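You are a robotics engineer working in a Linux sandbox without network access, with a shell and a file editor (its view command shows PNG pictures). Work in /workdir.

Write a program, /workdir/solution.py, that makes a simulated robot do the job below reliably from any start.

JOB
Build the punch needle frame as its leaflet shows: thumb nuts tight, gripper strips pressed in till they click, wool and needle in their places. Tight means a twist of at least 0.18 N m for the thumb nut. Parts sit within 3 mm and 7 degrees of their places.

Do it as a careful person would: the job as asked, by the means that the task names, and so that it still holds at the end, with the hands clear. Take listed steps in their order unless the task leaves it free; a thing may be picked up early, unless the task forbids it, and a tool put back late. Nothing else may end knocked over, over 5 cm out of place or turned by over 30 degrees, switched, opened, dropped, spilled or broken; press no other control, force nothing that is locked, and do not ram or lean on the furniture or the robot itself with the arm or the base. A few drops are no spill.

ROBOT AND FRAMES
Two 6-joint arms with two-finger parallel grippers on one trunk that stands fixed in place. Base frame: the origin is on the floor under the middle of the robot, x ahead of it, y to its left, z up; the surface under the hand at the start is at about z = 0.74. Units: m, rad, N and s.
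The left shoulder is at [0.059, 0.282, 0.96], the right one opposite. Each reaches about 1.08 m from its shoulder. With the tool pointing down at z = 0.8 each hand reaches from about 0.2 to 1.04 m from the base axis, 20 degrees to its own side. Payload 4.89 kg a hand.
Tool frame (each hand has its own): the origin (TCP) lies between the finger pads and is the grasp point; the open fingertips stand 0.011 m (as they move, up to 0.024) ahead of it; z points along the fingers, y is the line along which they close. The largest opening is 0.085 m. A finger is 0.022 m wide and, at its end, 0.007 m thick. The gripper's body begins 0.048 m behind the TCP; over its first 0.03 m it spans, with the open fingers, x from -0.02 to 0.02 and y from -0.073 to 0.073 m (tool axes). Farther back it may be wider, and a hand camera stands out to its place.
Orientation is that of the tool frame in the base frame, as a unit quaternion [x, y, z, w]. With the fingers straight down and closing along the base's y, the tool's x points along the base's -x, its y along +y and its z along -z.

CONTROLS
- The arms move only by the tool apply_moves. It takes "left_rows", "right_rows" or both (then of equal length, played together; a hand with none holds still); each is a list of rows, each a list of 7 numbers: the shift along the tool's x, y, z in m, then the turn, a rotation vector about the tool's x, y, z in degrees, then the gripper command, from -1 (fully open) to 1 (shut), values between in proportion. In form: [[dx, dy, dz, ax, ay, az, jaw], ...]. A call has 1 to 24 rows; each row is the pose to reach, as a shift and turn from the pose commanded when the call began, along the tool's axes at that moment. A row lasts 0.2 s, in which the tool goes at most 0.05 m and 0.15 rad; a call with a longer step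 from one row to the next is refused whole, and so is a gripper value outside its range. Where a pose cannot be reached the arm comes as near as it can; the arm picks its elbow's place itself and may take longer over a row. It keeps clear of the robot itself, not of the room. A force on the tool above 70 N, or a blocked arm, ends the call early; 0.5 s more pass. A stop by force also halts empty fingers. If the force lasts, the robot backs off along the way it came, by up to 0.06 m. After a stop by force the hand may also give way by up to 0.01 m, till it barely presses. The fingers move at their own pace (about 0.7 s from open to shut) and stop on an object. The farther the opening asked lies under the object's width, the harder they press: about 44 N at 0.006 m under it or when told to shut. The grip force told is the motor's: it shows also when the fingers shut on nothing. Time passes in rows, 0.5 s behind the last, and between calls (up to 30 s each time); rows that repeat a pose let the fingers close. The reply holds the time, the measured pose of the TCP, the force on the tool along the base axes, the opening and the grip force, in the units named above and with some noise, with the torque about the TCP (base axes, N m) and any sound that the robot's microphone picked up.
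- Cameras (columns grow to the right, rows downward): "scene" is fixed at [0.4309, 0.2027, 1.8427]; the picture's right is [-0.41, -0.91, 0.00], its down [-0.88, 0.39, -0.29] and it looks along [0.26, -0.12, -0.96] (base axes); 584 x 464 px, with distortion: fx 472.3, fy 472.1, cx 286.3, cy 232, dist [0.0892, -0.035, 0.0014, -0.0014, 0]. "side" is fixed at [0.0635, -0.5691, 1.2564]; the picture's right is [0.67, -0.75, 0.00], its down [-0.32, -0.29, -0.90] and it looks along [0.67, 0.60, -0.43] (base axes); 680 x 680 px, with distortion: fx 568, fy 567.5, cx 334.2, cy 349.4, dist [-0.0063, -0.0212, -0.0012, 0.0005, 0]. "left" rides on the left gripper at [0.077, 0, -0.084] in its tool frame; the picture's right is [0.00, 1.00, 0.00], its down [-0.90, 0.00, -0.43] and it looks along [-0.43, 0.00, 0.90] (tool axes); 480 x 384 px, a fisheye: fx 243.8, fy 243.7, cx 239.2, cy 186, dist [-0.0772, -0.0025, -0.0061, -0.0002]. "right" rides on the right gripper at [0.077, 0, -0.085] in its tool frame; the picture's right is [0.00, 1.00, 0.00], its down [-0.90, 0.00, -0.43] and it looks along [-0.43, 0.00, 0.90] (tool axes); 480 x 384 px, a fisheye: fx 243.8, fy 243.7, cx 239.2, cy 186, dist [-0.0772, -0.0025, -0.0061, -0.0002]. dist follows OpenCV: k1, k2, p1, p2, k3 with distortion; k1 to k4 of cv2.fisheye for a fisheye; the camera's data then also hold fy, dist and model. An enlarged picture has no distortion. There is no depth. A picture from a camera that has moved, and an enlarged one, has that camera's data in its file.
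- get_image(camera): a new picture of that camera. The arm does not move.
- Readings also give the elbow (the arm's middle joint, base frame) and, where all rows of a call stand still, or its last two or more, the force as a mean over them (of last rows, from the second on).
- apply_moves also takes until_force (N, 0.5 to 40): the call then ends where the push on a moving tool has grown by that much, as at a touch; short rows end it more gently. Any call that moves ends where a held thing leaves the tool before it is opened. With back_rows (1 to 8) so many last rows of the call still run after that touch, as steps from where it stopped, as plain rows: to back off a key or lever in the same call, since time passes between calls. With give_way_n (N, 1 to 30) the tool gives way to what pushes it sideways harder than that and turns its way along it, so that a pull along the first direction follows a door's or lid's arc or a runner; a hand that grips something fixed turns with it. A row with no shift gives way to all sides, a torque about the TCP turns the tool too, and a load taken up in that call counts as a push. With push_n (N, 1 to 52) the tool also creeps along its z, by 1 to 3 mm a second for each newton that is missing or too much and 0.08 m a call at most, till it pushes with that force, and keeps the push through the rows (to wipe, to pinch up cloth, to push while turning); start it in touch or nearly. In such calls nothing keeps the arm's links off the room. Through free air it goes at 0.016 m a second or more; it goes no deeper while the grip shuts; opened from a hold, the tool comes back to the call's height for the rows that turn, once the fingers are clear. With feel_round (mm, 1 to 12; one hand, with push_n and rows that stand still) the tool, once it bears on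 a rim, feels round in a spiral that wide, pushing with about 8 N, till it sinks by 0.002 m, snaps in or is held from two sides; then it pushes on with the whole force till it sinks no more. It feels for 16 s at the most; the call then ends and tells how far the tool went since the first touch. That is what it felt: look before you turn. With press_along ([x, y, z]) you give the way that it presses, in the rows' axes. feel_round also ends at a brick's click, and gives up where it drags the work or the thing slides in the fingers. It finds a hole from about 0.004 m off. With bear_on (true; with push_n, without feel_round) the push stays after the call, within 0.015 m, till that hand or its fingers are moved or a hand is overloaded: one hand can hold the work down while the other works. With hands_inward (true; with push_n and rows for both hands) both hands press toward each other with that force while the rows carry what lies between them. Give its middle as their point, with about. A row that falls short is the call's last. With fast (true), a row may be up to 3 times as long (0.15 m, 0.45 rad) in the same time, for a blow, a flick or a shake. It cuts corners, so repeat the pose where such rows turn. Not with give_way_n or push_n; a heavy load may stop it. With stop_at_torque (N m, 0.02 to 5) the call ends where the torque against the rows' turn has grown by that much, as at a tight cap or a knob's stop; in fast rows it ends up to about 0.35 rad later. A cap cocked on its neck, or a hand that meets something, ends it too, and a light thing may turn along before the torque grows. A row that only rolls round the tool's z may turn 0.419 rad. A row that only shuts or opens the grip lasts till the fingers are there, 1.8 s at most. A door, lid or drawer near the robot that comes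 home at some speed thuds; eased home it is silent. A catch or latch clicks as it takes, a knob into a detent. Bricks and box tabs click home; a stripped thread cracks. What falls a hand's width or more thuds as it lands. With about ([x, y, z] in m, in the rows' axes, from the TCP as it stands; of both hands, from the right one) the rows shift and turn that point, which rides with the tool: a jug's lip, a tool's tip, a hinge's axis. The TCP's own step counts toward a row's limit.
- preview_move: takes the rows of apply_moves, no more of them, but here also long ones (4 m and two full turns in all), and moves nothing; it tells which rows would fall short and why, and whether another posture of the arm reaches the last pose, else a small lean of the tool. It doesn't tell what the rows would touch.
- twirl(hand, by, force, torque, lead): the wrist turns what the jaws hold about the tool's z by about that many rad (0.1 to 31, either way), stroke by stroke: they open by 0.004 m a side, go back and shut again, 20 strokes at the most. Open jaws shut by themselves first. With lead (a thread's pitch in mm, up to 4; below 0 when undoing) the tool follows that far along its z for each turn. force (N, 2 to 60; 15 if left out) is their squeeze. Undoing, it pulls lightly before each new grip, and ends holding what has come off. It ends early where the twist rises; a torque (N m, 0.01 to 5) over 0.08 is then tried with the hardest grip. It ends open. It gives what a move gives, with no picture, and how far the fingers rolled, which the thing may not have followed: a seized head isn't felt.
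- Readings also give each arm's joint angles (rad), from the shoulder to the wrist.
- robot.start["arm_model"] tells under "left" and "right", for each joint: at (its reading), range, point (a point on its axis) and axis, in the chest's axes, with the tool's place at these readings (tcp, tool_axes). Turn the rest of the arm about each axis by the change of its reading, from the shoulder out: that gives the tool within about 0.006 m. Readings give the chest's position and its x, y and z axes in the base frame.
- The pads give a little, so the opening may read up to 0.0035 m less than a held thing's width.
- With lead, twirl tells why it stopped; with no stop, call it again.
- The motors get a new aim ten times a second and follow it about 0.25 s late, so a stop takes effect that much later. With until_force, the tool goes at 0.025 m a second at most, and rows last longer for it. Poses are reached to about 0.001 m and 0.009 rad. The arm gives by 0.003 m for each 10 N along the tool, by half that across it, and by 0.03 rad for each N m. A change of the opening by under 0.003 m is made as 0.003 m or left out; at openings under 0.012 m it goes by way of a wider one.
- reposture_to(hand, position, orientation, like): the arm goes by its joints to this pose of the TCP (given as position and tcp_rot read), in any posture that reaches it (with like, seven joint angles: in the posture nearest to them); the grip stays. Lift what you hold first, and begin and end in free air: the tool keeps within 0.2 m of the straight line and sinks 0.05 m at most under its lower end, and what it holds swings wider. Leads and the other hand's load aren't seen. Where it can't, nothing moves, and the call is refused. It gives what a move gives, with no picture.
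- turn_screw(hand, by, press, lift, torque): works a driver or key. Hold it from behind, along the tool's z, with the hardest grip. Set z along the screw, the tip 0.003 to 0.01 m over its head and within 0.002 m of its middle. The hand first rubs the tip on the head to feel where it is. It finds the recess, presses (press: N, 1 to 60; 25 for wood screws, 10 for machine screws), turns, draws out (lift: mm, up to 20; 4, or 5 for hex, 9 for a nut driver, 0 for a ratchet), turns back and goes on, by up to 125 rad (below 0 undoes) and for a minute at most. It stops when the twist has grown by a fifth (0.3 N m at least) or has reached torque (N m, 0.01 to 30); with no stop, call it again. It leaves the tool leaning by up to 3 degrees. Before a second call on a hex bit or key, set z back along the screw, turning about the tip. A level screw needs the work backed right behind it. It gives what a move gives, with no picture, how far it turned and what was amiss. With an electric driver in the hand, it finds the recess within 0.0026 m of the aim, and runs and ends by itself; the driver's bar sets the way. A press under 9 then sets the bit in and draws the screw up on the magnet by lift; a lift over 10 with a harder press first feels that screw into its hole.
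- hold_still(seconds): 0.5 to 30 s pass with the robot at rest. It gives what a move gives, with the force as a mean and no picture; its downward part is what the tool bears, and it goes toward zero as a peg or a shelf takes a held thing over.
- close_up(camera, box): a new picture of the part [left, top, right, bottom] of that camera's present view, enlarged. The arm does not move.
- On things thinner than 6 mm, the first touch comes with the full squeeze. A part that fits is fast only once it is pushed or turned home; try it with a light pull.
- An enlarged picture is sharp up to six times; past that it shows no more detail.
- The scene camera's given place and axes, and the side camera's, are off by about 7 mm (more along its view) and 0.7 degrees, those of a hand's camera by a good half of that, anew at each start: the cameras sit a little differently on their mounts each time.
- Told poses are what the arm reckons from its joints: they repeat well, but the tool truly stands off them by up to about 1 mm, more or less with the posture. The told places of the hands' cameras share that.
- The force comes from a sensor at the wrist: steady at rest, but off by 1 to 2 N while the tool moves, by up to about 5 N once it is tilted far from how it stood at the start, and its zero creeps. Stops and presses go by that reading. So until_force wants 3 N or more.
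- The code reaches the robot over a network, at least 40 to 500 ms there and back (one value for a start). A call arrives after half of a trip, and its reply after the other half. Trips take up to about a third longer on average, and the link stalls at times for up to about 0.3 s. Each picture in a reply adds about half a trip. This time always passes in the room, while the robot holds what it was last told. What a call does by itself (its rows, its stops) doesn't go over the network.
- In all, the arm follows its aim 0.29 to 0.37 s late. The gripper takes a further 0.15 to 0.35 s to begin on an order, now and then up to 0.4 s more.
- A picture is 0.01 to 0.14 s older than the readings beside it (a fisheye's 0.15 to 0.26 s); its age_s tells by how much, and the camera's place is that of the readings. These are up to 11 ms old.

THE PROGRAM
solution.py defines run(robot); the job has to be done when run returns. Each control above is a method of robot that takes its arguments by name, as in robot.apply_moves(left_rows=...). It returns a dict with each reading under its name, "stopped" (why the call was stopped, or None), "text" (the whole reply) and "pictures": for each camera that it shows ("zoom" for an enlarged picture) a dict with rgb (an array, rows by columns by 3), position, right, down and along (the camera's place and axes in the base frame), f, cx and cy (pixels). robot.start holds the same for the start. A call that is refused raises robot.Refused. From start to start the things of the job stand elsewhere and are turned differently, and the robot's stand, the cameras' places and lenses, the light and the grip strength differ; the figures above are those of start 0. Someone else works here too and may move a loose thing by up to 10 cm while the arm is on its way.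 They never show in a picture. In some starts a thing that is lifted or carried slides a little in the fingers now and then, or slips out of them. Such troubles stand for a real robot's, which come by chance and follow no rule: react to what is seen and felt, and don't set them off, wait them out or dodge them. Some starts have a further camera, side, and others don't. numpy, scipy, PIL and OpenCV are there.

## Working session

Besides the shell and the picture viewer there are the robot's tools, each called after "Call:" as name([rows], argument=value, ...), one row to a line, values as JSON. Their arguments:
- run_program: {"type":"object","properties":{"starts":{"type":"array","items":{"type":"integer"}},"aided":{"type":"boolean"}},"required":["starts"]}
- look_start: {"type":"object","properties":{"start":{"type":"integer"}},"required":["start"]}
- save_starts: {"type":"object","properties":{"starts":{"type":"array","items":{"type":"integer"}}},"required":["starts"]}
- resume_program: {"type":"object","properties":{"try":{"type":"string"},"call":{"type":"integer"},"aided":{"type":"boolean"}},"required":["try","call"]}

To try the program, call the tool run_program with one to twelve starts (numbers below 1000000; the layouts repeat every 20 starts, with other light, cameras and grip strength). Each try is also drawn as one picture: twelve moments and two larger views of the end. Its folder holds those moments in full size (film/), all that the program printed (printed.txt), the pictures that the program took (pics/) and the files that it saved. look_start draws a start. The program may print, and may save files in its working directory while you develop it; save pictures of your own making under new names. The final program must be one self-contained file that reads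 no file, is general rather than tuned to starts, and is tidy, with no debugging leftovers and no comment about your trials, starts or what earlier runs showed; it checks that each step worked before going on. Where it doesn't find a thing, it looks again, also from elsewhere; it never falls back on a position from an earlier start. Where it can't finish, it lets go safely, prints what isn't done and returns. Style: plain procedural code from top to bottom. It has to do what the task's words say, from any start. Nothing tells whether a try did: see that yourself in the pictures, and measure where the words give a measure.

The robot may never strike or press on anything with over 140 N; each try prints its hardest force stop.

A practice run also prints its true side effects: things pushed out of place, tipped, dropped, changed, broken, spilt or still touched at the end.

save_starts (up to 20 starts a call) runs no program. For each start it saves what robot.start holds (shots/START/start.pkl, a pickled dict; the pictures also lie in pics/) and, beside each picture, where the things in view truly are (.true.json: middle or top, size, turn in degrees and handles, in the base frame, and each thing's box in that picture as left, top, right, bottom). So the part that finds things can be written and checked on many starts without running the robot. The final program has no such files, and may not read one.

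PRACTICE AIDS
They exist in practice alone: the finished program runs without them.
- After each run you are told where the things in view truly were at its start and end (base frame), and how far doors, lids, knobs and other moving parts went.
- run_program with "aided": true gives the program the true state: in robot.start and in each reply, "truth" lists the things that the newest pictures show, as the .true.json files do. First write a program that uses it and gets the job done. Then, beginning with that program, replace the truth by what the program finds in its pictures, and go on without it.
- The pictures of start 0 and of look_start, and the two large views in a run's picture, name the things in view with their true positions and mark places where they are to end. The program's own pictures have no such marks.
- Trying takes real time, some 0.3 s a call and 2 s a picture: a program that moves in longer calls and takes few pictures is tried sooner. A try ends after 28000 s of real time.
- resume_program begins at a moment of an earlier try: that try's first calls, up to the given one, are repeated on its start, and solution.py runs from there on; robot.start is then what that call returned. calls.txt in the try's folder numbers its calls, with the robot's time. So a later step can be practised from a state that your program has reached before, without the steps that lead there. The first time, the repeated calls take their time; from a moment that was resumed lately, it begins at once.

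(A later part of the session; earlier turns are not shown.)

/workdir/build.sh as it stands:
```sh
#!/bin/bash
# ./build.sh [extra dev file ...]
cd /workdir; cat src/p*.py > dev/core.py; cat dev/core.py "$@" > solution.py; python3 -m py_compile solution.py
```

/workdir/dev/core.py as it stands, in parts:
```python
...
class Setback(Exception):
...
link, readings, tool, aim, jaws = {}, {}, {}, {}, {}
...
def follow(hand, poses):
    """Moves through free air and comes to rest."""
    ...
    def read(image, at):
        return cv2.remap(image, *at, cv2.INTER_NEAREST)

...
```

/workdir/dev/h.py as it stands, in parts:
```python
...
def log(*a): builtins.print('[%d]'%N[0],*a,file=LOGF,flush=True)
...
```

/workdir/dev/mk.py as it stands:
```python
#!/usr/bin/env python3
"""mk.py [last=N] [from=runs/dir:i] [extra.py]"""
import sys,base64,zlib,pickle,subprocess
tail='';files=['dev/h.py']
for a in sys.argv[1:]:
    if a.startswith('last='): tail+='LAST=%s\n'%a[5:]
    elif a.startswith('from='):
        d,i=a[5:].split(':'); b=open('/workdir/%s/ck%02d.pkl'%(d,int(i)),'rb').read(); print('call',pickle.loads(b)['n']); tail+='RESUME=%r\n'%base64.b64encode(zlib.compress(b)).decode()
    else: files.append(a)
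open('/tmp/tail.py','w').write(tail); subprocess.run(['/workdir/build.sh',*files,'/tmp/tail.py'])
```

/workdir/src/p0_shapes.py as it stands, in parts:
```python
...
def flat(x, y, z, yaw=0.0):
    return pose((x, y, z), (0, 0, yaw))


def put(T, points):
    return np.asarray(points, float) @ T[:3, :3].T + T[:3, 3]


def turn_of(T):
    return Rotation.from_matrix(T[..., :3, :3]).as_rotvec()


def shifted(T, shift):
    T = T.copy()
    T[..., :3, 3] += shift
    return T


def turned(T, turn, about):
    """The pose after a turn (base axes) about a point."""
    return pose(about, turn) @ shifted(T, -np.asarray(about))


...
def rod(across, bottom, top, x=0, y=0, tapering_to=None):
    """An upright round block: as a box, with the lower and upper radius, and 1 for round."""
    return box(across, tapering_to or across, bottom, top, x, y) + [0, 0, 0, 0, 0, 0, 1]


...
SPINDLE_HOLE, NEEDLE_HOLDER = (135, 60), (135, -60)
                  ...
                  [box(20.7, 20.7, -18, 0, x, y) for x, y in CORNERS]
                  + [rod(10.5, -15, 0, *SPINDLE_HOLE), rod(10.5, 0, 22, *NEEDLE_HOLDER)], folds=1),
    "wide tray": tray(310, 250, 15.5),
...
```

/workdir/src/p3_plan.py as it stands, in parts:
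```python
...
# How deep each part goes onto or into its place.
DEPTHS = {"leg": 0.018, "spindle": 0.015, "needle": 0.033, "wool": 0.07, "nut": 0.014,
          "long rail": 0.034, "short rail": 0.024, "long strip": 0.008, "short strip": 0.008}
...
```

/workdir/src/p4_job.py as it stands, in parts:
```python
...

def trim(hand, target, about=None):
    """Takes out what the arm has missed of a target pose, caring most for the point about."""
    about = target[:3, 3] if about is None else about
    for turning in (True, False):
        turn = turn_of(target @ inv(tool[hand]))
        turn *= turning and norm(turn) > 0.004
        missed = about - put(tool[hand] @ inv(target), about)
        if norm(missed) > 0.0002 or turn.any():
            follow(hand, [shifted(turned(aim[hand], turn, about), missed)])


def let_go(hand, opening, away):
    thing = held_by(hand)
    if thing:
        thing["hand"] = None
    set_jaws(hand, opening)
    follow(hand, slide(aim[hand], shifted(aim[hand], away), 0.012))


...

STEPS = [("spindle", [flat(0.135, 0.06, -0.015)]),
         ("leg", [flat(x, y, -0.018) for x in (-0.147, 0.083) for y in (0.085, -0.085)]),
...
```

```bash
cd /workdir && python3 - <<'EOF'
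import re
def sub(f,a,b):
    s=open(f).read(); assert s.count(a)==1,(f,a,s.count(a)); open(f,'w').write(s.replace(a,b))
sub('src/p3_plan.py','"spindle": 0.015','"spindle": 0.018')
sub('src/p0_shapes.py','rod(10.5, -15, 0, *SPINDLE_HOLE)','rod(10.5, -18, 0, *SPINDLE_HOLE)')
sub('src/p4_job.py','flat(0.135, 0.06, -0.015)','flat(0.135, 0.06, -0.018)')
s=open('src/p4_job.py').read()
a=s.index('def trim('); b=s.index('def let_go(')
s=s[:a]+'''def trim(hand, target, about=None):
    """Takes out part of what the arm has missed of a target pose, caring most for the point about."""
    about = target[:3, 3] if about is None else about
    for turning in (True, False):
        turn = turn_of(target @ inv(tool[hand]))
        turn *= turning and norm(turn) > 0.004
        missed = about - put(tool[hand] @ inv(target), about)
        if norm(missed) > 0.0004 or turn.any():
            follow(hand, [shifted(turned(aim[hand], 0.4 * turn, about), 0.6 * missed)])


'''+s[b:]
open('src/p4_job.py','w').write(s)
EOF
cat > dev/ed.py <<'EOF'
import glob
def sub(a,b,n=1):
    fs=[f for f in glob.glob('/workdir/src/p*.py') if a in open(f).read()]
    assert len(fs)==1,(a,fs); s=open(fs[0]).read(); assert s.count(a)==n,(a,s.count(a)); open(fs[0],'w').write(s.replace(a,b))
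def redef(name,text):
    """replace a top-level function (text may hold several)"""
    import re
    for f in glob.glob('/workdir/src/p*.py'):
        s=open(f).read(); m=re.search(r'^def %s\(.*?(?=^\S|\Z)'%name,s,re.S|re.M) if False else re.search(r'^def %s\(.*?\n(?=\n\n|\Z)'%name,s,re.S|re.M)
        if m: open(f,'w').write(s[:m.start()]+(text.strip('\n')+'\n' if text else '')+s[m.end()+(0 if text else 2):]); return
    raise KeyError(name)
EOF
sed -i 's/ or .mean. in l)/)/' dev/h.py; grep -n "extra=" dev/h.py; python3 dev/mk.py last=8
```

```text
19:        extra=[l for l in r['text'].split('\n') if l.strip() and (not l.startswith(skip)) and 'allow' not in l]
```

Call:
run_program(starts=[27])

```text
start 27: the program ran to its end; ended at 658 s after 321 calls; force stops 0; side effects: none; picture: runs/011_start27/film.png
truly, at the start (base frame, m): frame base middle [0.629, 0.114, 0.763], turned -91.0 degrees; frame leg middle [0.501, -0.291, 0.813], turned -91.0 degrees; frame leg middle [0.573, -0.292, 0.813], turned -91.0 degrees; frame leg middle [0.645, -0.293, 0.813], turned -91.0 degrees; frame leg middle [0.717, -0.294, 0.813], turned -91.0 degrees; long rail middle [0.592, 0.565, 0.756], turned 5.0 degrees; long rail middle [0.597, 0.507, 0.756], turned 5.0 degrees; short rail middle [0.602, 0.449, 0.756], turned 5.0 degrees; short rail middle [0.608, 0.392, 0.756], turned 5.0 degrees; wool spindle middle [0.71, -0.193, 0.791], turned -91.0 degrees; rug wool cake middle [0.46, -0.01, 0.767], turned -90.0 degrees; rug needle middle [0.71, -0.238, 0.809], turned -91.0 degrees; thumb nut middle [0.473, 0.235, 0.754], turned 166.0 degrees; thumb nut middle [0.47, 0.179, 0.754], turned 17.0 degrees; thumb nut middle [0.46, 0.129, 0.754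], turned -90.0 degrees; thumb nut middle [0.461, 0.054, 0.754], turned -145.0 degrees
truly, at the end (base frame, m): frame base middle [0.629, 0.115, 0.763], turned -91.0 degrees; frame leg middle [0.543, 0.033, 0.809], turned -90.0 degrees; frame leg middle [0.546, 0.263, 0.809], turned 0.0 degrees; frame leg middle [0.713, 0.031, 0.809], turned -91.0 degrees; frame leg middle [0.716, 0.261, 0.809], turned -1.0 degrees; long rail middle [0.544, 0.149, 0.849], turned -91.0 degrees; long rail middle [0.715, 0.146, 0.849], turned -91.0 degrees; short rail middle [0.609, 0.114, 0.866], turned 0.0 degrees; short rail middle [0.628, 0.031, 0.849], turned -1.0 degrees; wool spindle middle [0.687, -0.021, 0.787], turned -61.0 degrees; rug wool cake middle [0.46, -0.01, 0.767], turned -90.0 degrees; rug needle middle [0.71, -0.239, 0.809], turned -90.0 degrees; thumb nut middle [0.473, 0.235, 0.754], turned 166.0 degrees; thumb nut middle [0.47, 0.179, 0.754], turned 17.0 degrees; thumb nut middle [0.46, 0.129, 0.754], turned -90.0 degrees; thumb nut middle [0.461, 0.054, 0.754], turned -145.0 degrees
[59] Setback: the spindle does not sit in its place.
[291] Setback: the fingers met something on their way to the short rail.
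[296] Setback: the short rail is not where it was seen.
[317] Setback: the base has moved.
[321] GAVE UP a short rail could not be mounted
```

```bash
cd /workdir && cat > lg.sh <<'EOF'
#!/bin/bash
# lg.sh run from to [grep -v pattern]
awk -v a=$2 -v b=$3 '{n=substr($1,2)+0; if(n>=a&&n<=b) print}' runs/$1*/log.txt | grep -vE "${4:-^$}" | sed -E 's/ +/ /g; s/STOP:stopped in row [0-9]+ \((left|right) hand\): the force on the tool changed.*/TOUCH/; s/apply_moves //' | cut -c1-${W:-200}
EOF
chmod +x lg.sh; ./lg.sh 011 50 321 'examine|check_base|trim|CHECK'
```

```text
[50] refit check_grip spindle 0.91 d [-0.1 -0.4 0.1] [ 0.1 -5.2 0.1] at [688.7 -22.4 784.6] 
[54] . left {'until_force': 5.0} p [687.7 -21.8 819.8] F [-0.2, -0.8, -0.4] M [0.12, -0.05, 0.01] w 10.0 g 28 TOUCH
[54] lower spindle short 16.2
[55] . left {'push_n': 15, 'feel_round': 3} p [688.5 -23.1 800.5] F [0.4, 0.4, 1.6] M [-0.01, -0.06, 0.03] w 10.0 g 29 STOP:stopped in row 5 (left hand): it sank and bears again, or is held from two s
[55] felt round -3.1
[59] refit confirm spindle 0.51 d [-1.8 1.4 -0. ] [ 0.8 -1.9 -0.1] at [686.9 -21.5 743.2] 
[59] confirm 0.51 3.1 1.2
[59] Setback: the spindle does not sit in its place.
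[60] . hold_still right {'seconds': 0.5} p [ 379.9 -560. 1099.5] F [-0.3, -0.2, -0.2] M [0.02, -0.03, -0.01] w 20.4 g 0 
[65] plan spindle left cost 0.08 lean 0 open 22 grasp [-0. 0. 71.2] 2s
[69] refit pick spindle 0.89 d [ 0. 1.1 -0.1] [ 0.6 -0.6 -0. ] at [686.8 -21.1 744.7] 
[73] . left {'until_force': 5.0} p [686.8 -21. 815.4] F [-0.2, -0.5, 0.5] M [0.07, -0.03, 0.03] w 21.6 g 0 
[74] closed w 10.0 g 23 [-0.5, -2.6, 0.6]
[76] refit check_grip spindle 0.96 d [-1.7 0.2 0.1] [ -0. -14.6 -0. ] at [689.4 -21.1 794.1] 
[79] refit check_grip spindle 0.98 d [ 0.5 0.2 -0. ] [-0.3 -0.6 -0.1] at [687.2 -22. 784.6] 
[81] . left {'until_force': 5.0} p [687.3 -21.8 815.4] F [-0.8, -0.4, 3.1] M [0.1, -0.07, 0.02] w 10.0 g 23 
[81] lower spindle short -2.1
[85] refit confirm spindle 0.87 d [-0.5 0.3 -0. ] [ 1.2 -1.7 -0. ] at [687.6 -21.5 744.1] 
[85] confirm 0.87 2.2 0.1
[85] == 1 leg
[90] plan leg right cost 0.67 lean 15 open 38 grasp [ 2.5 0. 89.4] 1s
[93] refit pick leg 0.82 d [-0.8 -0.1 -0.3] [-0.1 0.2 -3.6] at [ 717.2 -294.3 751.3] 
[97] . right {'until_force': 5.0} p [ 717.8 -291.6 840.4] F [-0.8, 0.3, -0.1] M [-0.05, -0.07, 0.04] w 38.4 g 0 
[98] closed w 26.0 g 42 [-0.3, 0.5, 0.2]
[100] refit check_grip leg 0.80 d [-1.1 -0.1 0.5] [ 0.6 3.1 -1.4] at [ 717.2 -294.8 801.3] 
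[104] refit check_grip leg 0.86 d [-0.1 -0.3 0.5] [ 1.8 1.1 -4.7] at [716. 260.4 784.7] 
[108] . right {'until_force': 5.0} p [713. 259.8 836.4] F [0.2, -0.3, 0.5] M [0.04, -0.01, 0.02] w 26.0 g 43 TOUCH
[108] lower leg short 0.2
[112] refit confirm leg 0.80 d [-0.4 0.4 -0.1] [1.1 0.1 0.6] at [716.9 259.8 746.4] 
[112] confirm 0.8 0.2 0.2
[112] == 2 leg
[116] plan leg right cost 0.07 lean 3 open 38 grasp [-0. 0. 89.7] 2s
[119] refit pick leg 0.51 d [ 0.3 1.8 -0.1] [0.1 0. 0.3] at [ 572.5 -296.3 753. ] 
[123] . right {'until_force': 5.0} p [ 574.5 -292.1 842.3] F [0.0, 0.0, 0.0] M [0.0, 0.0, 0.0] w 37.6 g 0 
[124] closed w 26.0 g 43 [-0.2, 3.1, -0.1]
[126] refit check_grip leg 0.54 d [ 0.5 -0.7 0.2] [ -2.4 -16.3 1.4] at [ 573.2 -296.5 802.5] 
[126] refit check_grip leg 0.37 d [-1.3 -0.8 0.1] [-1.7 -1.9 -0.6] at [ 585.8 -296.7 803.3] 
[126] refit check_grip leg 0.32 d [-0. -0.6 0. ] [-0.4 -2.1 0.4] at [ 561.3 -296.3 803.8] 
[126] refit check_grip leg 0.46 d [ 1.3 -0.9 0.1] [-1.2 6.9 0.3] at [ 571. -296.5 808.7] 
[126] refit check_grip leg 0.63 d [-2.8 0.3 -0.4] [-1.1 2.8 0.8] at [ 575.2 -295.9 797.1] 
[126] refit check_grip leg 0.37 d [4.7 0. 0.4] [-1.4 20.3 1.2] at [ 573.7 -295.8 802.3] 
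[126] refit check_grip leg 0.54 d [-3.8 -1.1 -0.2] [ 0.5 8.3 -1.9] at [ 569. -297. 803.] 
[126] refit check_grip leg 0.25 d [ 2.1 -1. 0.3] [-1.1 -2. -0.5] at [ 582.4 -296.7 809.2] 
[126] refit check_grip leg 0.35 d [-1.6 -0.6 -0.1] [-0.2 -2.7 -0.2] at [ 563. -296.1 809.9] 
[126] refit check_grip leg 0.24 d [1. 0.1 0.1] [ 0. -0.1 0.1] at [ 583.2 -296.2 797.3] 
[126] refit check_grip leg 0.48 d [-0.8 -0.5 0.3] [ -0. -22.9 -0. ] at [ 563.2 -296.6 797.3] 
[126] refit check_grip leg 0.38 d [ 4. -0.7 0.5] [-1.3 -6.1 0.3] at [ 587.6 -296.7 802.9] 
[126] refit check_grip leg 0.48 d [-3.2 0.6 -0.3] [ -1.2 -10.7 1.8] at [ 572. -295.2 803.8] 
[126] refit check_grip leg 0.42 d [4. 0.2 0.2] [-0.3 9.9 -0. ] at [ 575.1 -295.5 808.4] 
[126] refit check_grip leg 0.64 d [ 3.8 0.3 -0. ] [-1.4 4.7 0.9] at [ 575.4 -295.9 796.7] 
[126] refit check_grip leg 0.41 d [2.6 0.8 0. ] [-1.5 16. 0.9] at [ 573.7 -295. 803.4] 
[126] refit check_grip leg 0.39 d [-1.5 -0.9 -0.2] [-0.9 6.4 0.6] at [ 555.2 -296.5 804.2] 
[126] refit check_grip leg 0.36 d [-1. -1.1 0. ] [-0.8 -0.6 -0.6] at [ 566.8 -296.6 808.8] 
[126] refit check_grip leg 0.40 d [ 1.1 1.1 -0.1] [-0. 6.4 1.3] at [ 564.1 -295.1 796.9] 
[126] refit check_grip leg 0.24 d [ 2.1 -0.8 0.3] [-0.4 0.8 0.1] at [ 589.2 -296.6 809. ] 
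[126] refit check_grip leg 0.44 d [ 1.5 -0.1 0.3] [-0.1 1.6 0.2] at [ 566.6 -295.7 809.4] 
[126] refit check_grip leg 0.38 d [ 0.2 -0.7 -0. ] [ 0. 2.9 -0. ] at [ 590.8 -297.1 797.3] 
[126] refit check_grip leg 0.38 d [0.3 0.3 0. ] [-0.7 1.5 1. ] at [ 567.6 -295.8 797.7] 
[126] refit check_grip leg 0.35 d [ 1.7 -1.2 0.1] [-1. 7.9 -1.7] at [ 575.3 -296.8 809.4] 
[126] refit check_grip leg 0.42 d [ 1.4 -1. 0.6] [ -0.9 -19.8 0.5] at [ 554.1 -296.4 809.2] 
[126] refit check_grip leg 0.42 d [ 0.4 0.8 -0.2] [-0.2 15.1 1.3] at [ 575.8 -295.4 797.6] 
[126] refit check_grip leg 0.31 d [-3.1 -0.8 -0.1] [-0.6 -4.3 0.3] at [ 557.4 -296.7 798. ] 
[126] refit check_grip leg 0.40 d [-1.1 -0.4 -0.1] [-2.2 -1.7 2.1] at [ 573.6 -296.7 790.8] 
[126] refit check_grip leg 0.40 d [2.6 0.4 0.1] [-0.3 12.1 0.1] at [ 580.8 -296.1 791.2] 
[126] refit check_grip leg 0.57 d [-4.2 0.1 -0.2] [-0.7 -0.4 1.3] at [ 565. -296.2 791.9] 
[126] refit check_grip leg 0.59 d [ 0.8 -0.1 -0.2] [-1.2 14. 0.7] at [ 577.8 -296.5 790.8] 
[126] refit check_grip leg 0.26 d [-1.1 -1. -0.2] [-0.4 9.7 -0.8] at [ 565.9 -297.3 791.1] 
[126] refit check_grip leg 0.48 d [-2.9 -0.8 -0.4] [0.5 4.9 0.3] at [ 593.6 -297.5 791.5] 
[126] refit check_grip leg 0.58 d [2.5 0.2 0.3] [-0.7 2.3 1.2] at [ 565.2 -296.1 791.4] 
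[126] refit check_grip leg 0.40 d [-0.7 0.7 0.1] [ 0.1 -3.4 1.4] at [ 578. -295.8 791.4] 
[126] refit check_grip leg 0.30 d [-4.8 -0.6 -0.1] [ -0.3 -11.8 -0.1] at [ 559.4 -296.9 791.8] 
[129] refit check_grip leg 0.55 d [ 0.4 -0.7 -0.2] [-2.8 3.8 2. ] at [546.9 262.7 785. ] 
[129] refit check_grip leg 0.27 d [-0.7 -1.5 0.1] [ 0.6 4.1 -0.1] at [548.2 276.2 786.2] 
[129] refit check_grip leg 0.32 d [-2.9 -0.3 -0.1] [-0.9 -5.1 0.8] at [546.5 254.1 785.4] 
[129] refit check_grip leg 0.49 d [ 1.8 -0.9 0.3] [-1.4 12.4 2. ] at [547.2 260.7 790.6] 
[129] refit check_grip leg 0.46 d [-2.2 -0.7 -0.5] [-1.5 9.2 0.2] at [547. 265. 779.4] 
[129] refit check_grip leg 0.40 d [ 5.7 -0.6 0.1] [-2.1 25.4 1.4] at [546.9 263. 784.8] 
[129] refit check_grip leg 0.29 d [-2.6 -1.4 -0.2] [ 0.9 5.6 -1.4] at [547.8 258.6 785. ] 
[129] refit check_grip leg 0.21 d [ 1.4 -1.3 0. ] [ 1.1 2.5 -0. ] at [547.9 274.1 792.2] 
[129] refit check_grip leg 0.39 d [-1.6 -0.5 -0. ] [-0.9 5.1 1.2] at [546.7 252.1 791.4] 
[129] refit check_grip leg 0.28 d [ 5. -0.6 0.2] [ 1.1 10.7 -0.9] at [547.2 270.1 780. ] 
[129] refit check_grip leg 0.26 d [ 0.7 -0.6 0.1] [-0.5 3.7 0.6] at [546.8 249.9 779.3] 
[129] refit check_grip leg 0.12 d [-0.6 -0.8 0. ] [-0.4 0.3 0.5] at [547.5 283.3 786.3] 
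[129] refit check_grip leg 0.33 d [ 2.5 -0.1 0.1] [-0.7 10.6 0.9] at [546.4 254.7 785.4] 
[129] refit check_grip leg 0.19 d [ 0.4 -0.6 -0. ] [0.1 2. 0.2] at [547. 269.7 791. ] 
[129] refit check_grip leg 0.46 d [ 4.2 -0.6 0.1] [-1.1 12.8 0.4] at [547. 265.3 778.8] 
[129] refit check_grip leg 0.27 d [ 1.1 -0.4 0. ] [ 0.7 4.7 -0.4] at [546.9 267.4 786.2] 
[129] refit check_grip leg 0.24 d [-3.6 -0.8 0.2] [-1.1 -9.4 1.6] at [547. 248. 785.] 
[129] refit check_grip leg 0.35 d [-0.3 0.1 -0.3] [-0.7 9.2 0.3] at [546.2 256. 791.1] 
[129] refit check_grip leg 0.28 d [-0.5 -0. 0. ] [-0.3 -2.7 -0.2] at [546.4 257.1 778.8] 
[129] refit check_grip leg 0.16 d [-0.6 -0.8 -0.1] [-0.4 -0.8 0.5] at [547.4 283.4 792.4] 
[129] refit check_grip leg 0.34 d [-1.1 -0.5 0.1] [ -0.4 -11.9 0.7] at [546.8 259.7 791.1] 
[129] refit check_grip leg 0.22 d [ 1.3 -1.1 0.2] [0. 1.7 1. ] at [547.8 281.4 780.1] 
[129] refit check_grip leg 0.34 d [ 0.1 -0.4 -0.4] [-0.8 14. 1.4] at [546.7 256.9 779.9] 
[129] refit check_grip leg 0.24 d [ 0.2 -0.5 -0.2] [ 1.7 5.3 -1. ] at [547.1 268.1 792.4] 
[129] refit check_grip leg 0.23 d [-1.4 0.1 0.3] [ -0.3 -13. 0.4] at [546. 246. 790.8] 
[129] refit check_grip leg 0.38 d [ 2.1 -0.2 0.2] [-1.1 16.6 0.3] at [546.6 265.6 779.9] 
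[129] refit check_grip leg 0.25 d [-5.7 -0.6 -0.3] [-0.8 -7. 0.8] at [546.8 250. 779.5] 
[129] refit check_grip leg 0.41 d [ 0.1 -0.6 -0. ] [-2.2 -3.9 1.4] at [546.9 263.6 772.9] 
[129] refit check_grip leg 0.41 d [ 6.2 -0.4 0.3] [ 0.3 24.6 -1.2] at [546.9 268.1 773.8] 
[129] refit check_grip leg 0.25 d [-1. -0.4 0.1] [-0.3 -5.4 0.2] at [546.7 252.3 773.2] 
[129] refit check_grip leg 0.36 d [ 2.4 -0.7 0.1] [ 0.5 3.2 -0.5] at [547.2 267.8 772.8] 
[129] refit check_grip leg 0.31 d [-1.9 -0.1 0. ] [ 0.4 -13.8 -0.5] at [546.5 259.2 772.8] 
[129] refit check_grip leg 0.14 d [ 2. -1.6 0. ] [1.9 5.8 0.6] at [548.5 280.5 774.2] 
[129] refit check_grip leg 0.36 d [-0.5 -0.5 -0.1] [-0.8 2.1 1.7] at [546.8 258.3 773.5] 
[129] refit check_grip leg 0.39 d [ 0.6 -0.3 0.1] [-0.4 6.2 0. ] at [546.8 267.9 774.1] 
[129] refit check_grip leg 0.15 d [-0.9 0.2 -0.1] [-0. 0.9 0.1] at [546. 244.8 773.4] 
[133] . right {'until_force': 5.0} p [546.3 260.6 839.3] F [-0.7, 3.3, 1.8] M [0.06, -0.06, -0.04] w 26.0 g 42 
[133] lower leg short -1.9
[137] refit confirm leg 0.86 d [-0.4 -0.1 -0. ] [ 0.4 -0.3 -1.5] at [546.4 263.9 744.2] 
[137] confirm 0.86 2.2 0.5
[137] == 3 leg
[141] plan leg right cost 0.01 lean 0 open 38 grasp [-0. 0. 89.7] 1s
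[144] refit pick leg 0.89 d [ 0.1 -0.3 -0.2] [ 0.3 -0.1 -4.9] at [ 646.7 -294.2 749. ] 
[148] . right {'until_force': 5.0} p [ 646.7 -294.7 838.8] F [-0.5, 0.2, 0.1] M [-0.02, -0.05, 0.02] w 37.6 g 0 
[149] closed w 26.0 g 42 [0.0, 0.6, -0.2]
[151] refit check_grip leg 0.78 d [-1.4 -0.3 -0.2] [-1.6 9.1 1.2] at [ 646.6 -294.1 798.7] 
[154] refit check_grip leg 0.84 d [ 0.6 -0. 0.1] [-1. 2. 1.1] at [712.6 30.3 784. ] 
[158] . right {'until_force': 5.0} p [713. 29.8 834.8] F [-0.1, 1.0, 0.8] M [-0.15, -0.04, 0.0] w 26.0 g 42 TOUCH
[158] lower leg short -0.8
[162] refit confirm leg 0.79 d [-0.2 0.3 -0.1] [-0.4 -1.3 0. ] at [714. 29.8 745.1] 
[162] confirm 0.79 0.9 0.3
[162] == 4 leg
[166] plan leg right cost 0.01 lean 0 open 38 grasp [-0. 0. 89.7] 1s
[169] refit pick leg 0.84 d [ 0.2 -0.1 -0.3] [ 0.4 -0.1 -6.6] at [ 502.8 -292.5 748.6] 
[173] . right {'until_force': 5.0} p [ 502.6 -292.2 838.5] F [-0.2, 0.6, -0.2] M [-0.1, -0.02, 0.0] w 37.6 g 0 
[174] closed w 26.0 g 43 [0.2, 0.4, 0.0]
[176] refit check_grip leg 0.75 d [-1. 0. -0.4] [ 1.8 13.3 -1.7] at [ 502.8 -291.8 799. ] 
[179] refit check_grip leg 0.78 d [-0.5 -0.5 0.1] [ 2.1 2.2 -2.1] at [544. 32.1 783.7] 
[183] . right {'until_force': 5.0} p [543. 32.4 834.7] F [0.9, -0.1, 0.1] M [-0.03, 0.05, 0.01] w 26.0 g 43 TOUCH
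[183] lower leg short -0.4
[187] refit confirm leg 0.77 d [-1. 0.4 -0.1] [-0.5 -2. -4.7] at [543.8 32.7 745.2] 
[187] confirm 0.77 0.5 0.5
[187] == 5 long rail
[192] plan long rail left cost 0.08 lean 0 open 42 grasp [-0. 0. 30.4] 1s
[195] refit pick long rail 0.99 d [ 0.1 -0.1 -0.2] [0. 0. 0.9] at [598.1 507.2 746.2] 
[199] . left {'until_force': 5.0} p [598.2 507.3 776.8] F [0.0, -0.7, 0.2] M [0.14, -0.03, 0.01] w 41.7 g 0 
[200] closed w 29.9 g 44 [-0.4, -1.1, 0.5]
[202] refit check_grip long rail 0.83 d [ 0.2 -0.1 0.5] [ 0.1 -2.8 -1. ] at [597.8 507.5 796.2] 
[204] refit take_aim leg 0.00 d [0. 0. 0.] [ 0. -0. 0.] at [713.5 30.3 744.9] 
[204] refit take_aim leg 0.00 d [0. 0. 0.] [0. 0. 0.] at [716.4 260.2 745.9] 
[205] refit check_grip long rail 0.91 d [0.8 0.2 0.2] [ 0.1 1.4 -0.6] at [715.8 145.3 891.3] 
[208] . left {'until_force': 5.0} p [715. 144.2 869.7] F [-0.6, -0.3, 0.3] M [0.09, -0.12, -0.01] w 29.9 g 43 TOUCH
[208] lower long rail short 0.9
[212] refit confirm long rail 0.72 d [-0. 0.3 -0. ] [ 0.6 -0.3 -2.9] at [715.1 145.6 838.7] 
[212] confirm 0.72 1.1 0.1
[212] == 6 long rail
[216] plan long rail left cost 0.08 lean 0 open 42 grasp [-0. 0. 30.4] 1s
[219] refit pick long rail 0.95 d [ 0.1 -0.5 -0.4] [-0. 0.1 1.3] at [592.8 564.8 746.7] 
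[223] . left {'until_force': 5.0} p [592.9 565. 777.2] F [-0.3, -0.8, 0.2] M [0.15, -0.06, 0.01] w 42.3 g 0 
[224] closed w 29.9 g 44 [-0.7, -0.4, 0.4]
[226] refit check_grip long rail 0.82 d [-0.1 0.1 0.6] [ 0.1 -0.3 -0.2] at [592.6 564.8 796.2] 
[228] refit take_aim leg 0.00 d [0. 0. 0.] [ 0. -0. -0.] at [544.3 33.2 745.6] 
[228] refit take_aim leg 0.00 d [0. 0. 0.] [0. 0. 0.] at [547. 264.3 744.1] 
[229] refit check_grip long rail 0.88 d [1. 0.1 0.4] [-0.1 -0.9 1.2] at [545.3 149.5 891.5] 
[233] . left {'until_force': 5.0} p [545.9 146.8 901.8] F [-0.2, 0.0, -0.6] M [0.03, -0.04, 0.02] w 29.9 g 43 TOUCH
[233] lower long rail short 32.4
[234] . left {'push_n': 15, 'feel_round': 3} p [545.6 145.6 871.1] F [0.0, -0.8, 1.7] M [0.1, -0.02, 0.01] w 29.9 g 43 STOP:stopped in row 5 (left hand): it sank and bears again, or is held from two s
[234] felt round 1.7
[238] refit confirm long rail 0.94 d [-0.5 0.5 -0. ] [ 0.4 -0.4 -3.1] at [545.2 147.2 839.6] 
[238] confirm 0.94 1.9 0.5
[238] == 7 short rail
[242] plan short rail left cost 0.01 lean 0 open 42 grasp [-0. 0. 30.4] 1s
[245] refit pick short rail 0.92 d [ 0.5 0.1 -0.1] [0. 0. 0.5] at [609.1 391.7 745.9] 
[249] . left {'until_force': 5.0} p [609.1 392. 776.8] F [-0.3, -0.5, 0.2] M [0.08, -0.05, 0.0] w 42.3 g 0 
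[250] closed w 29.9 g 43 [-0.2, -0.2, 0.2]
[252] refit check_grip short rail 0.87 d [-0.1 0.2 0.5] [-0. -3.9 -0.1] at [608.7 392.2 795.9] 
[254] refit take_aim leg 0.00 d [0. 0. 0.] [0. 0. 0.] at [543.8 33.6 745.8] 
[254] refit take_aim leg 0.00 d [0. 0. 0.] [-0. -0. 0.] at [713.8 30.5 745.4] 
[255] refit check_grip short rail 0.95 d [0.3 0.2 0.1] [ 0.1 -4.3 0.3] at [627.7 31.4 880.6] 
[259] . left {'until_force': 5.0} p [629.3 30.9 886.3] F [-0.6, -0.2, -0.5] M [0.07, -0.07, 0.0] w 29.9 g 42 TOUCH
[259] lower short rail short 17.2
[260] . left {'push_n': 15, 'feel_round': 3} p [630.9 30.2 873.7] F [-1.0, -0.1, -0.7] M [0.04, -0.1, -0.02] w 29.9 g 43 STOP:stopped in row 5 (left hand): it sank and bears again, or is held from two
[260] felt round 4.6
[263] refit take_aim leg 0.00 d [0. 0. 0.] [0. 0. 0.] at [543.5 33.2 745.9] 
[263] refit take_aim leg 0.00 d [0. 0. 0.] [-0. -0. -0.] at [713.5 30.1 745.4] 
[264] refit check_grip short rail 0.63 d [ 0.1 -0.1 -0.3] [-0. 13.2 -0.3] at [628.2 31.1 882.4] 
[264] refit check_grip short rail 0.31 d [ 1.5 -0.1 0.1] [ 0.1 10.9 -3.2] at [629.6 31.1 882.2] 
[264] refit check_grip short rail 0.59 d [-1. -0.1 0.3] [ 0. -25.4 2. ] at [626.8 31.1 882. ] 
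[264] refit check_grip short rail 0.67 d [0.1 0.2 0.8] [ 0. 0.2 -4.7] at [628.4 31.4 887.3] 
[264] refit check_grip short rail 0.53 d [ 0.2 -0.3 -0.3] [0.1 6. 0.4] at [628. 30.9 876.4] 
[264] refit check_grip short rail 0.44 d [-0.8 -0. -0.1] [-0. 10.6 -1.1] at [636.1 31. 882.1] 
[264] refit check_grip short rail 0.59 d [ 0.8 -0.1 0. ] [-0. 18.2 -0.7] at [620.4 31.2 882.2] 
[264] refit check_grip short rail 0.27 d [ 1.1 -0.1 -0.1] [ 0. 4.8 -1.7] at [630.2 31.1 888.3] 
[264] refit check_grip short rail 0.57 d [-0.6 0.3 0.4] [ 0.1 -10.3 3.8] at [626.3 31.5 888. ] 
[264] refit check_grip short rail 0.36 d [ 1.9 -0. 0.1] [ 0. 5.9 -1.2] at [629.2 31.1 876.2] 
[264] refit check_grip short rail 0.53 d [ 0. -0.1 -0.6] [ 0. 1.7 -0.6] at [625.5 31.1 877. ] 
[264] refit check_grip short rail 0.33 d [3.6 0. 0. ] [ 0. 0.4 -1.4] at [634.7 31.1 882.2] 
[264] refit check_grip short rail 0.57 d [-0.8 -0. -0.1] [ 0. -23.5 3.8] at [633.6 31.1 882.4] 
[264] refit check_grip short rail 0.42 d [-0.9 0.3 0.6] [ 0. 4.9 -5.9] at [636.3 31.4 887.5] 
[264] refit check_grip short rail 0.52 d [ 3.4 -0.1 -0.2] [ 0. -1.9 2.9] at [632. 31. 876.2] 
[264] refit check_grip short rail 0.39 d [-1.3 -0. -0.2] [ 0. 0.4 -1. ] at [625.5 31.2 882.5] 
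[264] refit check_grip short rail 0.39 d [-0.5 -0.2 0.2] [ 0. -20.8 0.4] at [619.3 31.1 882.2] 
[264] refit check_grip short rail 0.38 d [0.1 0.2 0.6] [ 0. 7.1 -4.7] at [621.3 31.5 887.6] 
[264] refit check_grip short rail 0.52 d [-3. -0.2 -0.6] [ 0.1 -7.4 2.5] at [624.4 31.1 876.8] 
[264] refit check_grip short rail 0.25 d [ 0.6 -0.1 0.1] [-0. 6.7 0. ] at [637.6 31. 888. ] 
[264] refit check_grip short rail 0.48 d [2. 0.2 0.7] [0.1 5.3 2.9] at [630.6 31.4 887.6] 
[264] refit check_grip short rail 0.40 d [ 1.6 0. -0.1] [-0. -2.7 0. ] at [636.6 31. 876.3] 
[264] refit check_grip short rail 0.47 d [-4. -0.3 -1. ] [ 0.1 -13.3 1. ] at [636.6 30.8 877.2] 
[264] refit check_grip short rail 0.31 d [-2.4 -0.1 0.1] [-0. -1.3 0.2] at [626.8 31.2 888.2] 
[264] refit check_grip short rail 0.44 d [-0.2 0.1 0.5] [ 0. -1. 1.1] at [618.9 31.5 887.9] 
[264] refit check_grip short rail 0.39 d [-0.9 0. -0.2] [-0. 1.9 -0.8] at [625. 31.2 876.6] 
[264] refit check_grip short rail 0.25 d [-1.1 -0.1 -0.5] [-0. 5. -1.6] at [619.6 31.3 877. ] 
[264] refit check_grip short rail 0.26 d [ 0.6 -0. -0.2] [ 0. -0.1 -1.5] at [627.7 31.1 870.3] 
[264] refit check_grip short rail 0.40 d [-2. -0.1 -0.4] [-0. -7.1 2.7] at [633.2 31. 870.7] 
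[264] refit check_grip short rail 0.42 d [ 0.9 0.2 -0.3] [-0. 6.5 1.2] at [624.5 31.4 870.7] 
[264] refit check_grip short rail 0.46 d [ 1.4 -0. -0.3] [ 0. -11.1 0.7] at [633.9 31. 870.4] 
[264] refit check_grip short rail 0.31 d [-2.8 0. -0. ] [-0. -7.2 -0.3] at [624.1 31.2 870.2] 
[264] refit check_grip short rail 0.45 d [-0.2 -0.1 -0.1] [-0.1 -0. 3. ] at [638.3 30.9 870.3] 
[264] refit check_grip short rail 0.19 d [-3.4 0.2 -0.2] [-0. -0.6 1. ] at [635.9 31.2 870.4] 
[264] refit check_grip short rail 0.42 d [ 0.6 -0. -0.1] [-0. -0.4 2.8] at [623.5 31.2 870.5] 
[264] refit check_grip short rail 0.28 d [ 0.5 0.2 -0.3] [-0. 0.6 2.5] at [617.9 31.6 870.8] 
[268] . left {'until_force': 5.0} p [628.8 31.2 869.4] F [-0.5, -0.2, -1.3] M [0.05, -0.07, 0.02] w 29.9 g 44 TOUCH
[268] lower short rail short 5.4
[269] . left {'push_n': 15, 'feel_round': 3} p [631. 32.6 868.8] F [-5.1, -2.3, 8.9] M [0.13, -0.26, -0.05] w 29.9 g 43 the left tool went since the first touch: [0.002, 0.0013, -0.0001]
[269] felt round 4.8
[272] refit take_aim leg 0.00 d [0. 0. 0.] [-0. 0. 0.] at [543.8 33.4 745.8] 
[272] refit take_aim leg 0.00 d [0. 0. 0.] [0. 0. 0.] at [713.7 30.3 745.4] 
[273] refit check_grip short rail 0.60 d [-0.6 -0.3 0.8] [ -0.1 -11. 1.5] at [629.2 31.4 881.6] 
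[273] refit check_grip short rail 0.49 d [ 1.5 -0.3 0.1] [ 0. 13.4 -1.2] at [628.9 31.4 882.4] 
[273] refit check_grip short rail 0.35 d [-0.1 -0.5 -0. ] [ 0.1 -5.3 3.7] at [626.6 31.3 882.6] 
[273] refit check_grip short rail 0.40 d [-2.3 0. 0.8] [ 0. 5. -8.6] at [630.7 31.7 887.6] 
[273] refit check_grip short rail 0.89 d [-0.4 -0.7 -1.1] [ 0.1 -10.5 4.2] at [628.9 31.1 877.5] 
[273] refit check_grip short rail 0.41 d [-0.6 -0.2 0.4] [ -0.1 -14.2 1.4] at [636.2 31.3 882. ] 
[273] refit check_grip short rail 0.62 d [-0.7 -0.3 0.7] [-0.1 -5.5 1.4] at [622.2 31.5 881.8] 
[273] refit check_grip short rail 0.48 d [0.8 0.1 0.4] [ 0. -0.4 -1. ] at [629.8 31.7 888.1] 
[273] refit check_grip short rail 0.38 d [ 0.4 -0.4 0.3] [-0.1 2.6 1.1] at [626. 31.3 888.3] 
[273] refit check_grip short rail 0.37 d [ 0.6 -0.5 -0.2] [-0. 5.3 0.2] at [629.8 31.2 876.7] 
[273] refit check_grip short rail 0.41 d [-1.1 -0.5 0.2] [-0. -8.3 -3.2] at [627.5 31.2 876.4] 
[273] refit check_grip short rail 0.21 d [ 0. -0.3 -0. ] [ 0. 6.3 -1.2] at [637.4 31.2 882.5] 
[273] refit check_grip short rail 0.36 d [-0.5 -0.4 -0.1] [ 0.1 -5.6 4. ] at [633.9 31.2 882.6] 
[273] refit check_grip short rail 0.24 d [0.1 0.1 0.7] [-0. 5. -8.2] at [635.3 31.7 887.7] 
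[273] refit check_grip short rail 0.66 d [ 2. -0.7 -0.3] [0.1 9.3 5.6] at [633.3 30.9 876.7] 
[273] refit check_grip short rail 0.36 d [ 1.2 -0.3 0.1] [ 0. 8.9 -2.7] at [622.2 31.6 882.5] 
[273] refit check_grip short rail 0.35 d [-1.9 -0.5 -0.1] [ 0.1 -6.9 2.5] at [621.3 31.4 882.7] 
[273] refit check_grip short rail 0.30 d [-0.7 -0.1 0.6] [-0. -1.3 -9.6] at [622.2 31.7 887.9] 
[273] refit check_grip short rail 0.33 d [-0.6 -0.7 -0.7] [0.1 3.3 5.3] at [622. 31.2 877.1] 
[273] refit check_grip short rail 0.25 d [-0.9 -0. 0.3] [ 0. 0.4 -1.7] at [638.4 31.5 888.2] 
[273] refit check_grip short rail 0.42 d [ 2.7 -0.4 0.1] [-0. -3.7 3.1] at [630.8 31.2 888.5] 
[273] refit check_grip short rail 0.28 d [ 0.2 -0.4 -0.2] [-0. 2.7 1.6] at [637.2 31.1 876.6] 
[273] refit check_grip short rail 0.34 d [ 0.2 -0.7 0.1] [-0. -3.6 -2.9] at [633.2 31. 876.4] 
[273] refit check_grip short rail 0.22 d [-0.5 0.4 0.3] [ 0.2 1.4 -4.5] at [624. 32.1 888.3] 
[273] refit check_grip short rail 0.47 d [ 0.2 -0.4 0.5] [-0.1 4.9 0.5] at [619.2 31.5 888.2] 
[273] refit check_grip short rail 0.43 d [-2.4 -0.5 -0.1] [-0. 3.3 -0.9] at [625.8 31.3 876.6] 
[273] refit check_grip short rail 0.23 d [-0.3 -0.5 0.3] [-0.1 -9.9 -2.9] at [619.8 31.5 876.3] 
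[273] refit check_grip short rail 0.40 d [ 0.8 -0.2 -0.3] [-0. 1.8 4.6] at [627.5 31.6 870.7] 
[273] refit check_grip short rail 0.50 d [ 1.5 -0.5 0.3] [-0. 8.7 4.8] at [628.8 31.3 870.2] 
[273] refit check_grip short rail 0.44 d [ 0.2 -0.3 0. ] [-0. -3.7 -2.6] at [626.1 31.6 870.6] 
[273] refit check_grip short rail 0.52 d [-2.4 -0.3 -0.8] [ -0. -21.3 8.3] at [638. 31.3 871.1] 
[273] refit check_grip short rail 0.24 d [ 0. -0.2 -0.3] [-0. 2.1 4.6] at [621.3 31.8 870.7] 
[273] refit check_grip short rail 0.50 d [ 2.4 -0.5 0.2] [-0.1 5.7 7.1] at [635. 31.2 870.3] 
[273] refit check_grip short rail 0.32 d [-0.9 -0.2 0. ] [-0.1 -2.2 -3.7] at [634.2 31.4 870.5] 
[273] refit check_grip short rail 0.45 d [-1.6 -0.4 -0.3] [-0.1 -3.6 4.9] at [625. 31.5 870.8] 
[273] refit check_grip short rail 0.36 d [ 0.4 -0.3 -0.2] [-0. -1.2 -2.3] at [619. 31.6 870.8] 
[276] . left {'until_force': 5.0} p [629.4 31.2 868. ] F [-0.5, 0.0, 0.9] M [0.02, -0.1, 0.02] w 29.9 g 43 TOUCH
[276] lower short rail short -0.9
[280] refit confirm short rail 0.99 d [-0.5 -0.1 0.1] [-0. -0.3 0.6] at [628.7 31.1 837.5] 
[280] confirm 0.99 1.0 0.3
[280] == 8 short rail
[284] plan short rail left cost 0.00 lean 0 open 42 grasp [-0. 0. 30.4] 1s
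[287] refit pick short rail 0.92 d [ 0.2 -0. -0.1] [ 0. -0. -0.] at [603.7 449.2 745.6] 
[291] . left {'until_force': 5.0} p [603.9 449.5 782.1] F [-0.7, -0.7, 0.0] M [0.15, -0.13, 0.01] w 42.3 g 0 TOUCH
[291] Setback: the fingers met something on their way to the short rail.
[292] . hold_still right {'seconds': 0.5} p [ 380.2 -559.8 1099. ] F [0.3, 0.8, 0.0] M [-0.11, 0.06, -0.01] w 37.6 g 0 
[296] Setback: the short rail is not where it was seen.
[297] . hold_still right {'seconds': 0.5} p [ 380.3 -559.8 1099. ] F [-0.4, 0.8, 0.2] M [-0.1, -0.05, -0.02] w 37.6 g 0 
[303] plan short rail left cost 0.00 lean 0 open 42 grasp [-0. 0. 30.4] 0s
[306] refit pick short rail 0.92 d [ 0. 0.4 -0. ] [-0. 0. -1.2] at [640.8 407.2 745.4] 
[310] . left {'until_force': 5.0} p [640.9 407.5 776.1] F [0.1, -0.2, -0.3] M [0.05, 0.0, 0.05] w 42.3 g 0 
[311] closed w 29.9 g 43 [-0.7, -0.2, 1.2]
[313] refit check_grip short rail 0.96 d [0.2 0.2 0.1] [ 0. -5.9 -2.5] at [640.7 407.5 795.4] 
[317] Setback: the base has moved.
[318] . hold_still right {'seconds': 0.5} p [ 380.3 -559.8 1099. ] F [0.1, 0.7, 0.1] M [-0.09, 0.03, -0.01] w 37.6 g 0 
[319] . left {'until_force': 5.0} p [609.9 114.2 887.7] F [-0.5, -0.2, -0.7] M [0.06, -0.09, 0.03] w 29.9 g 43 TOUCH
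[321] GAVE UP a short rail could not be mounted
```

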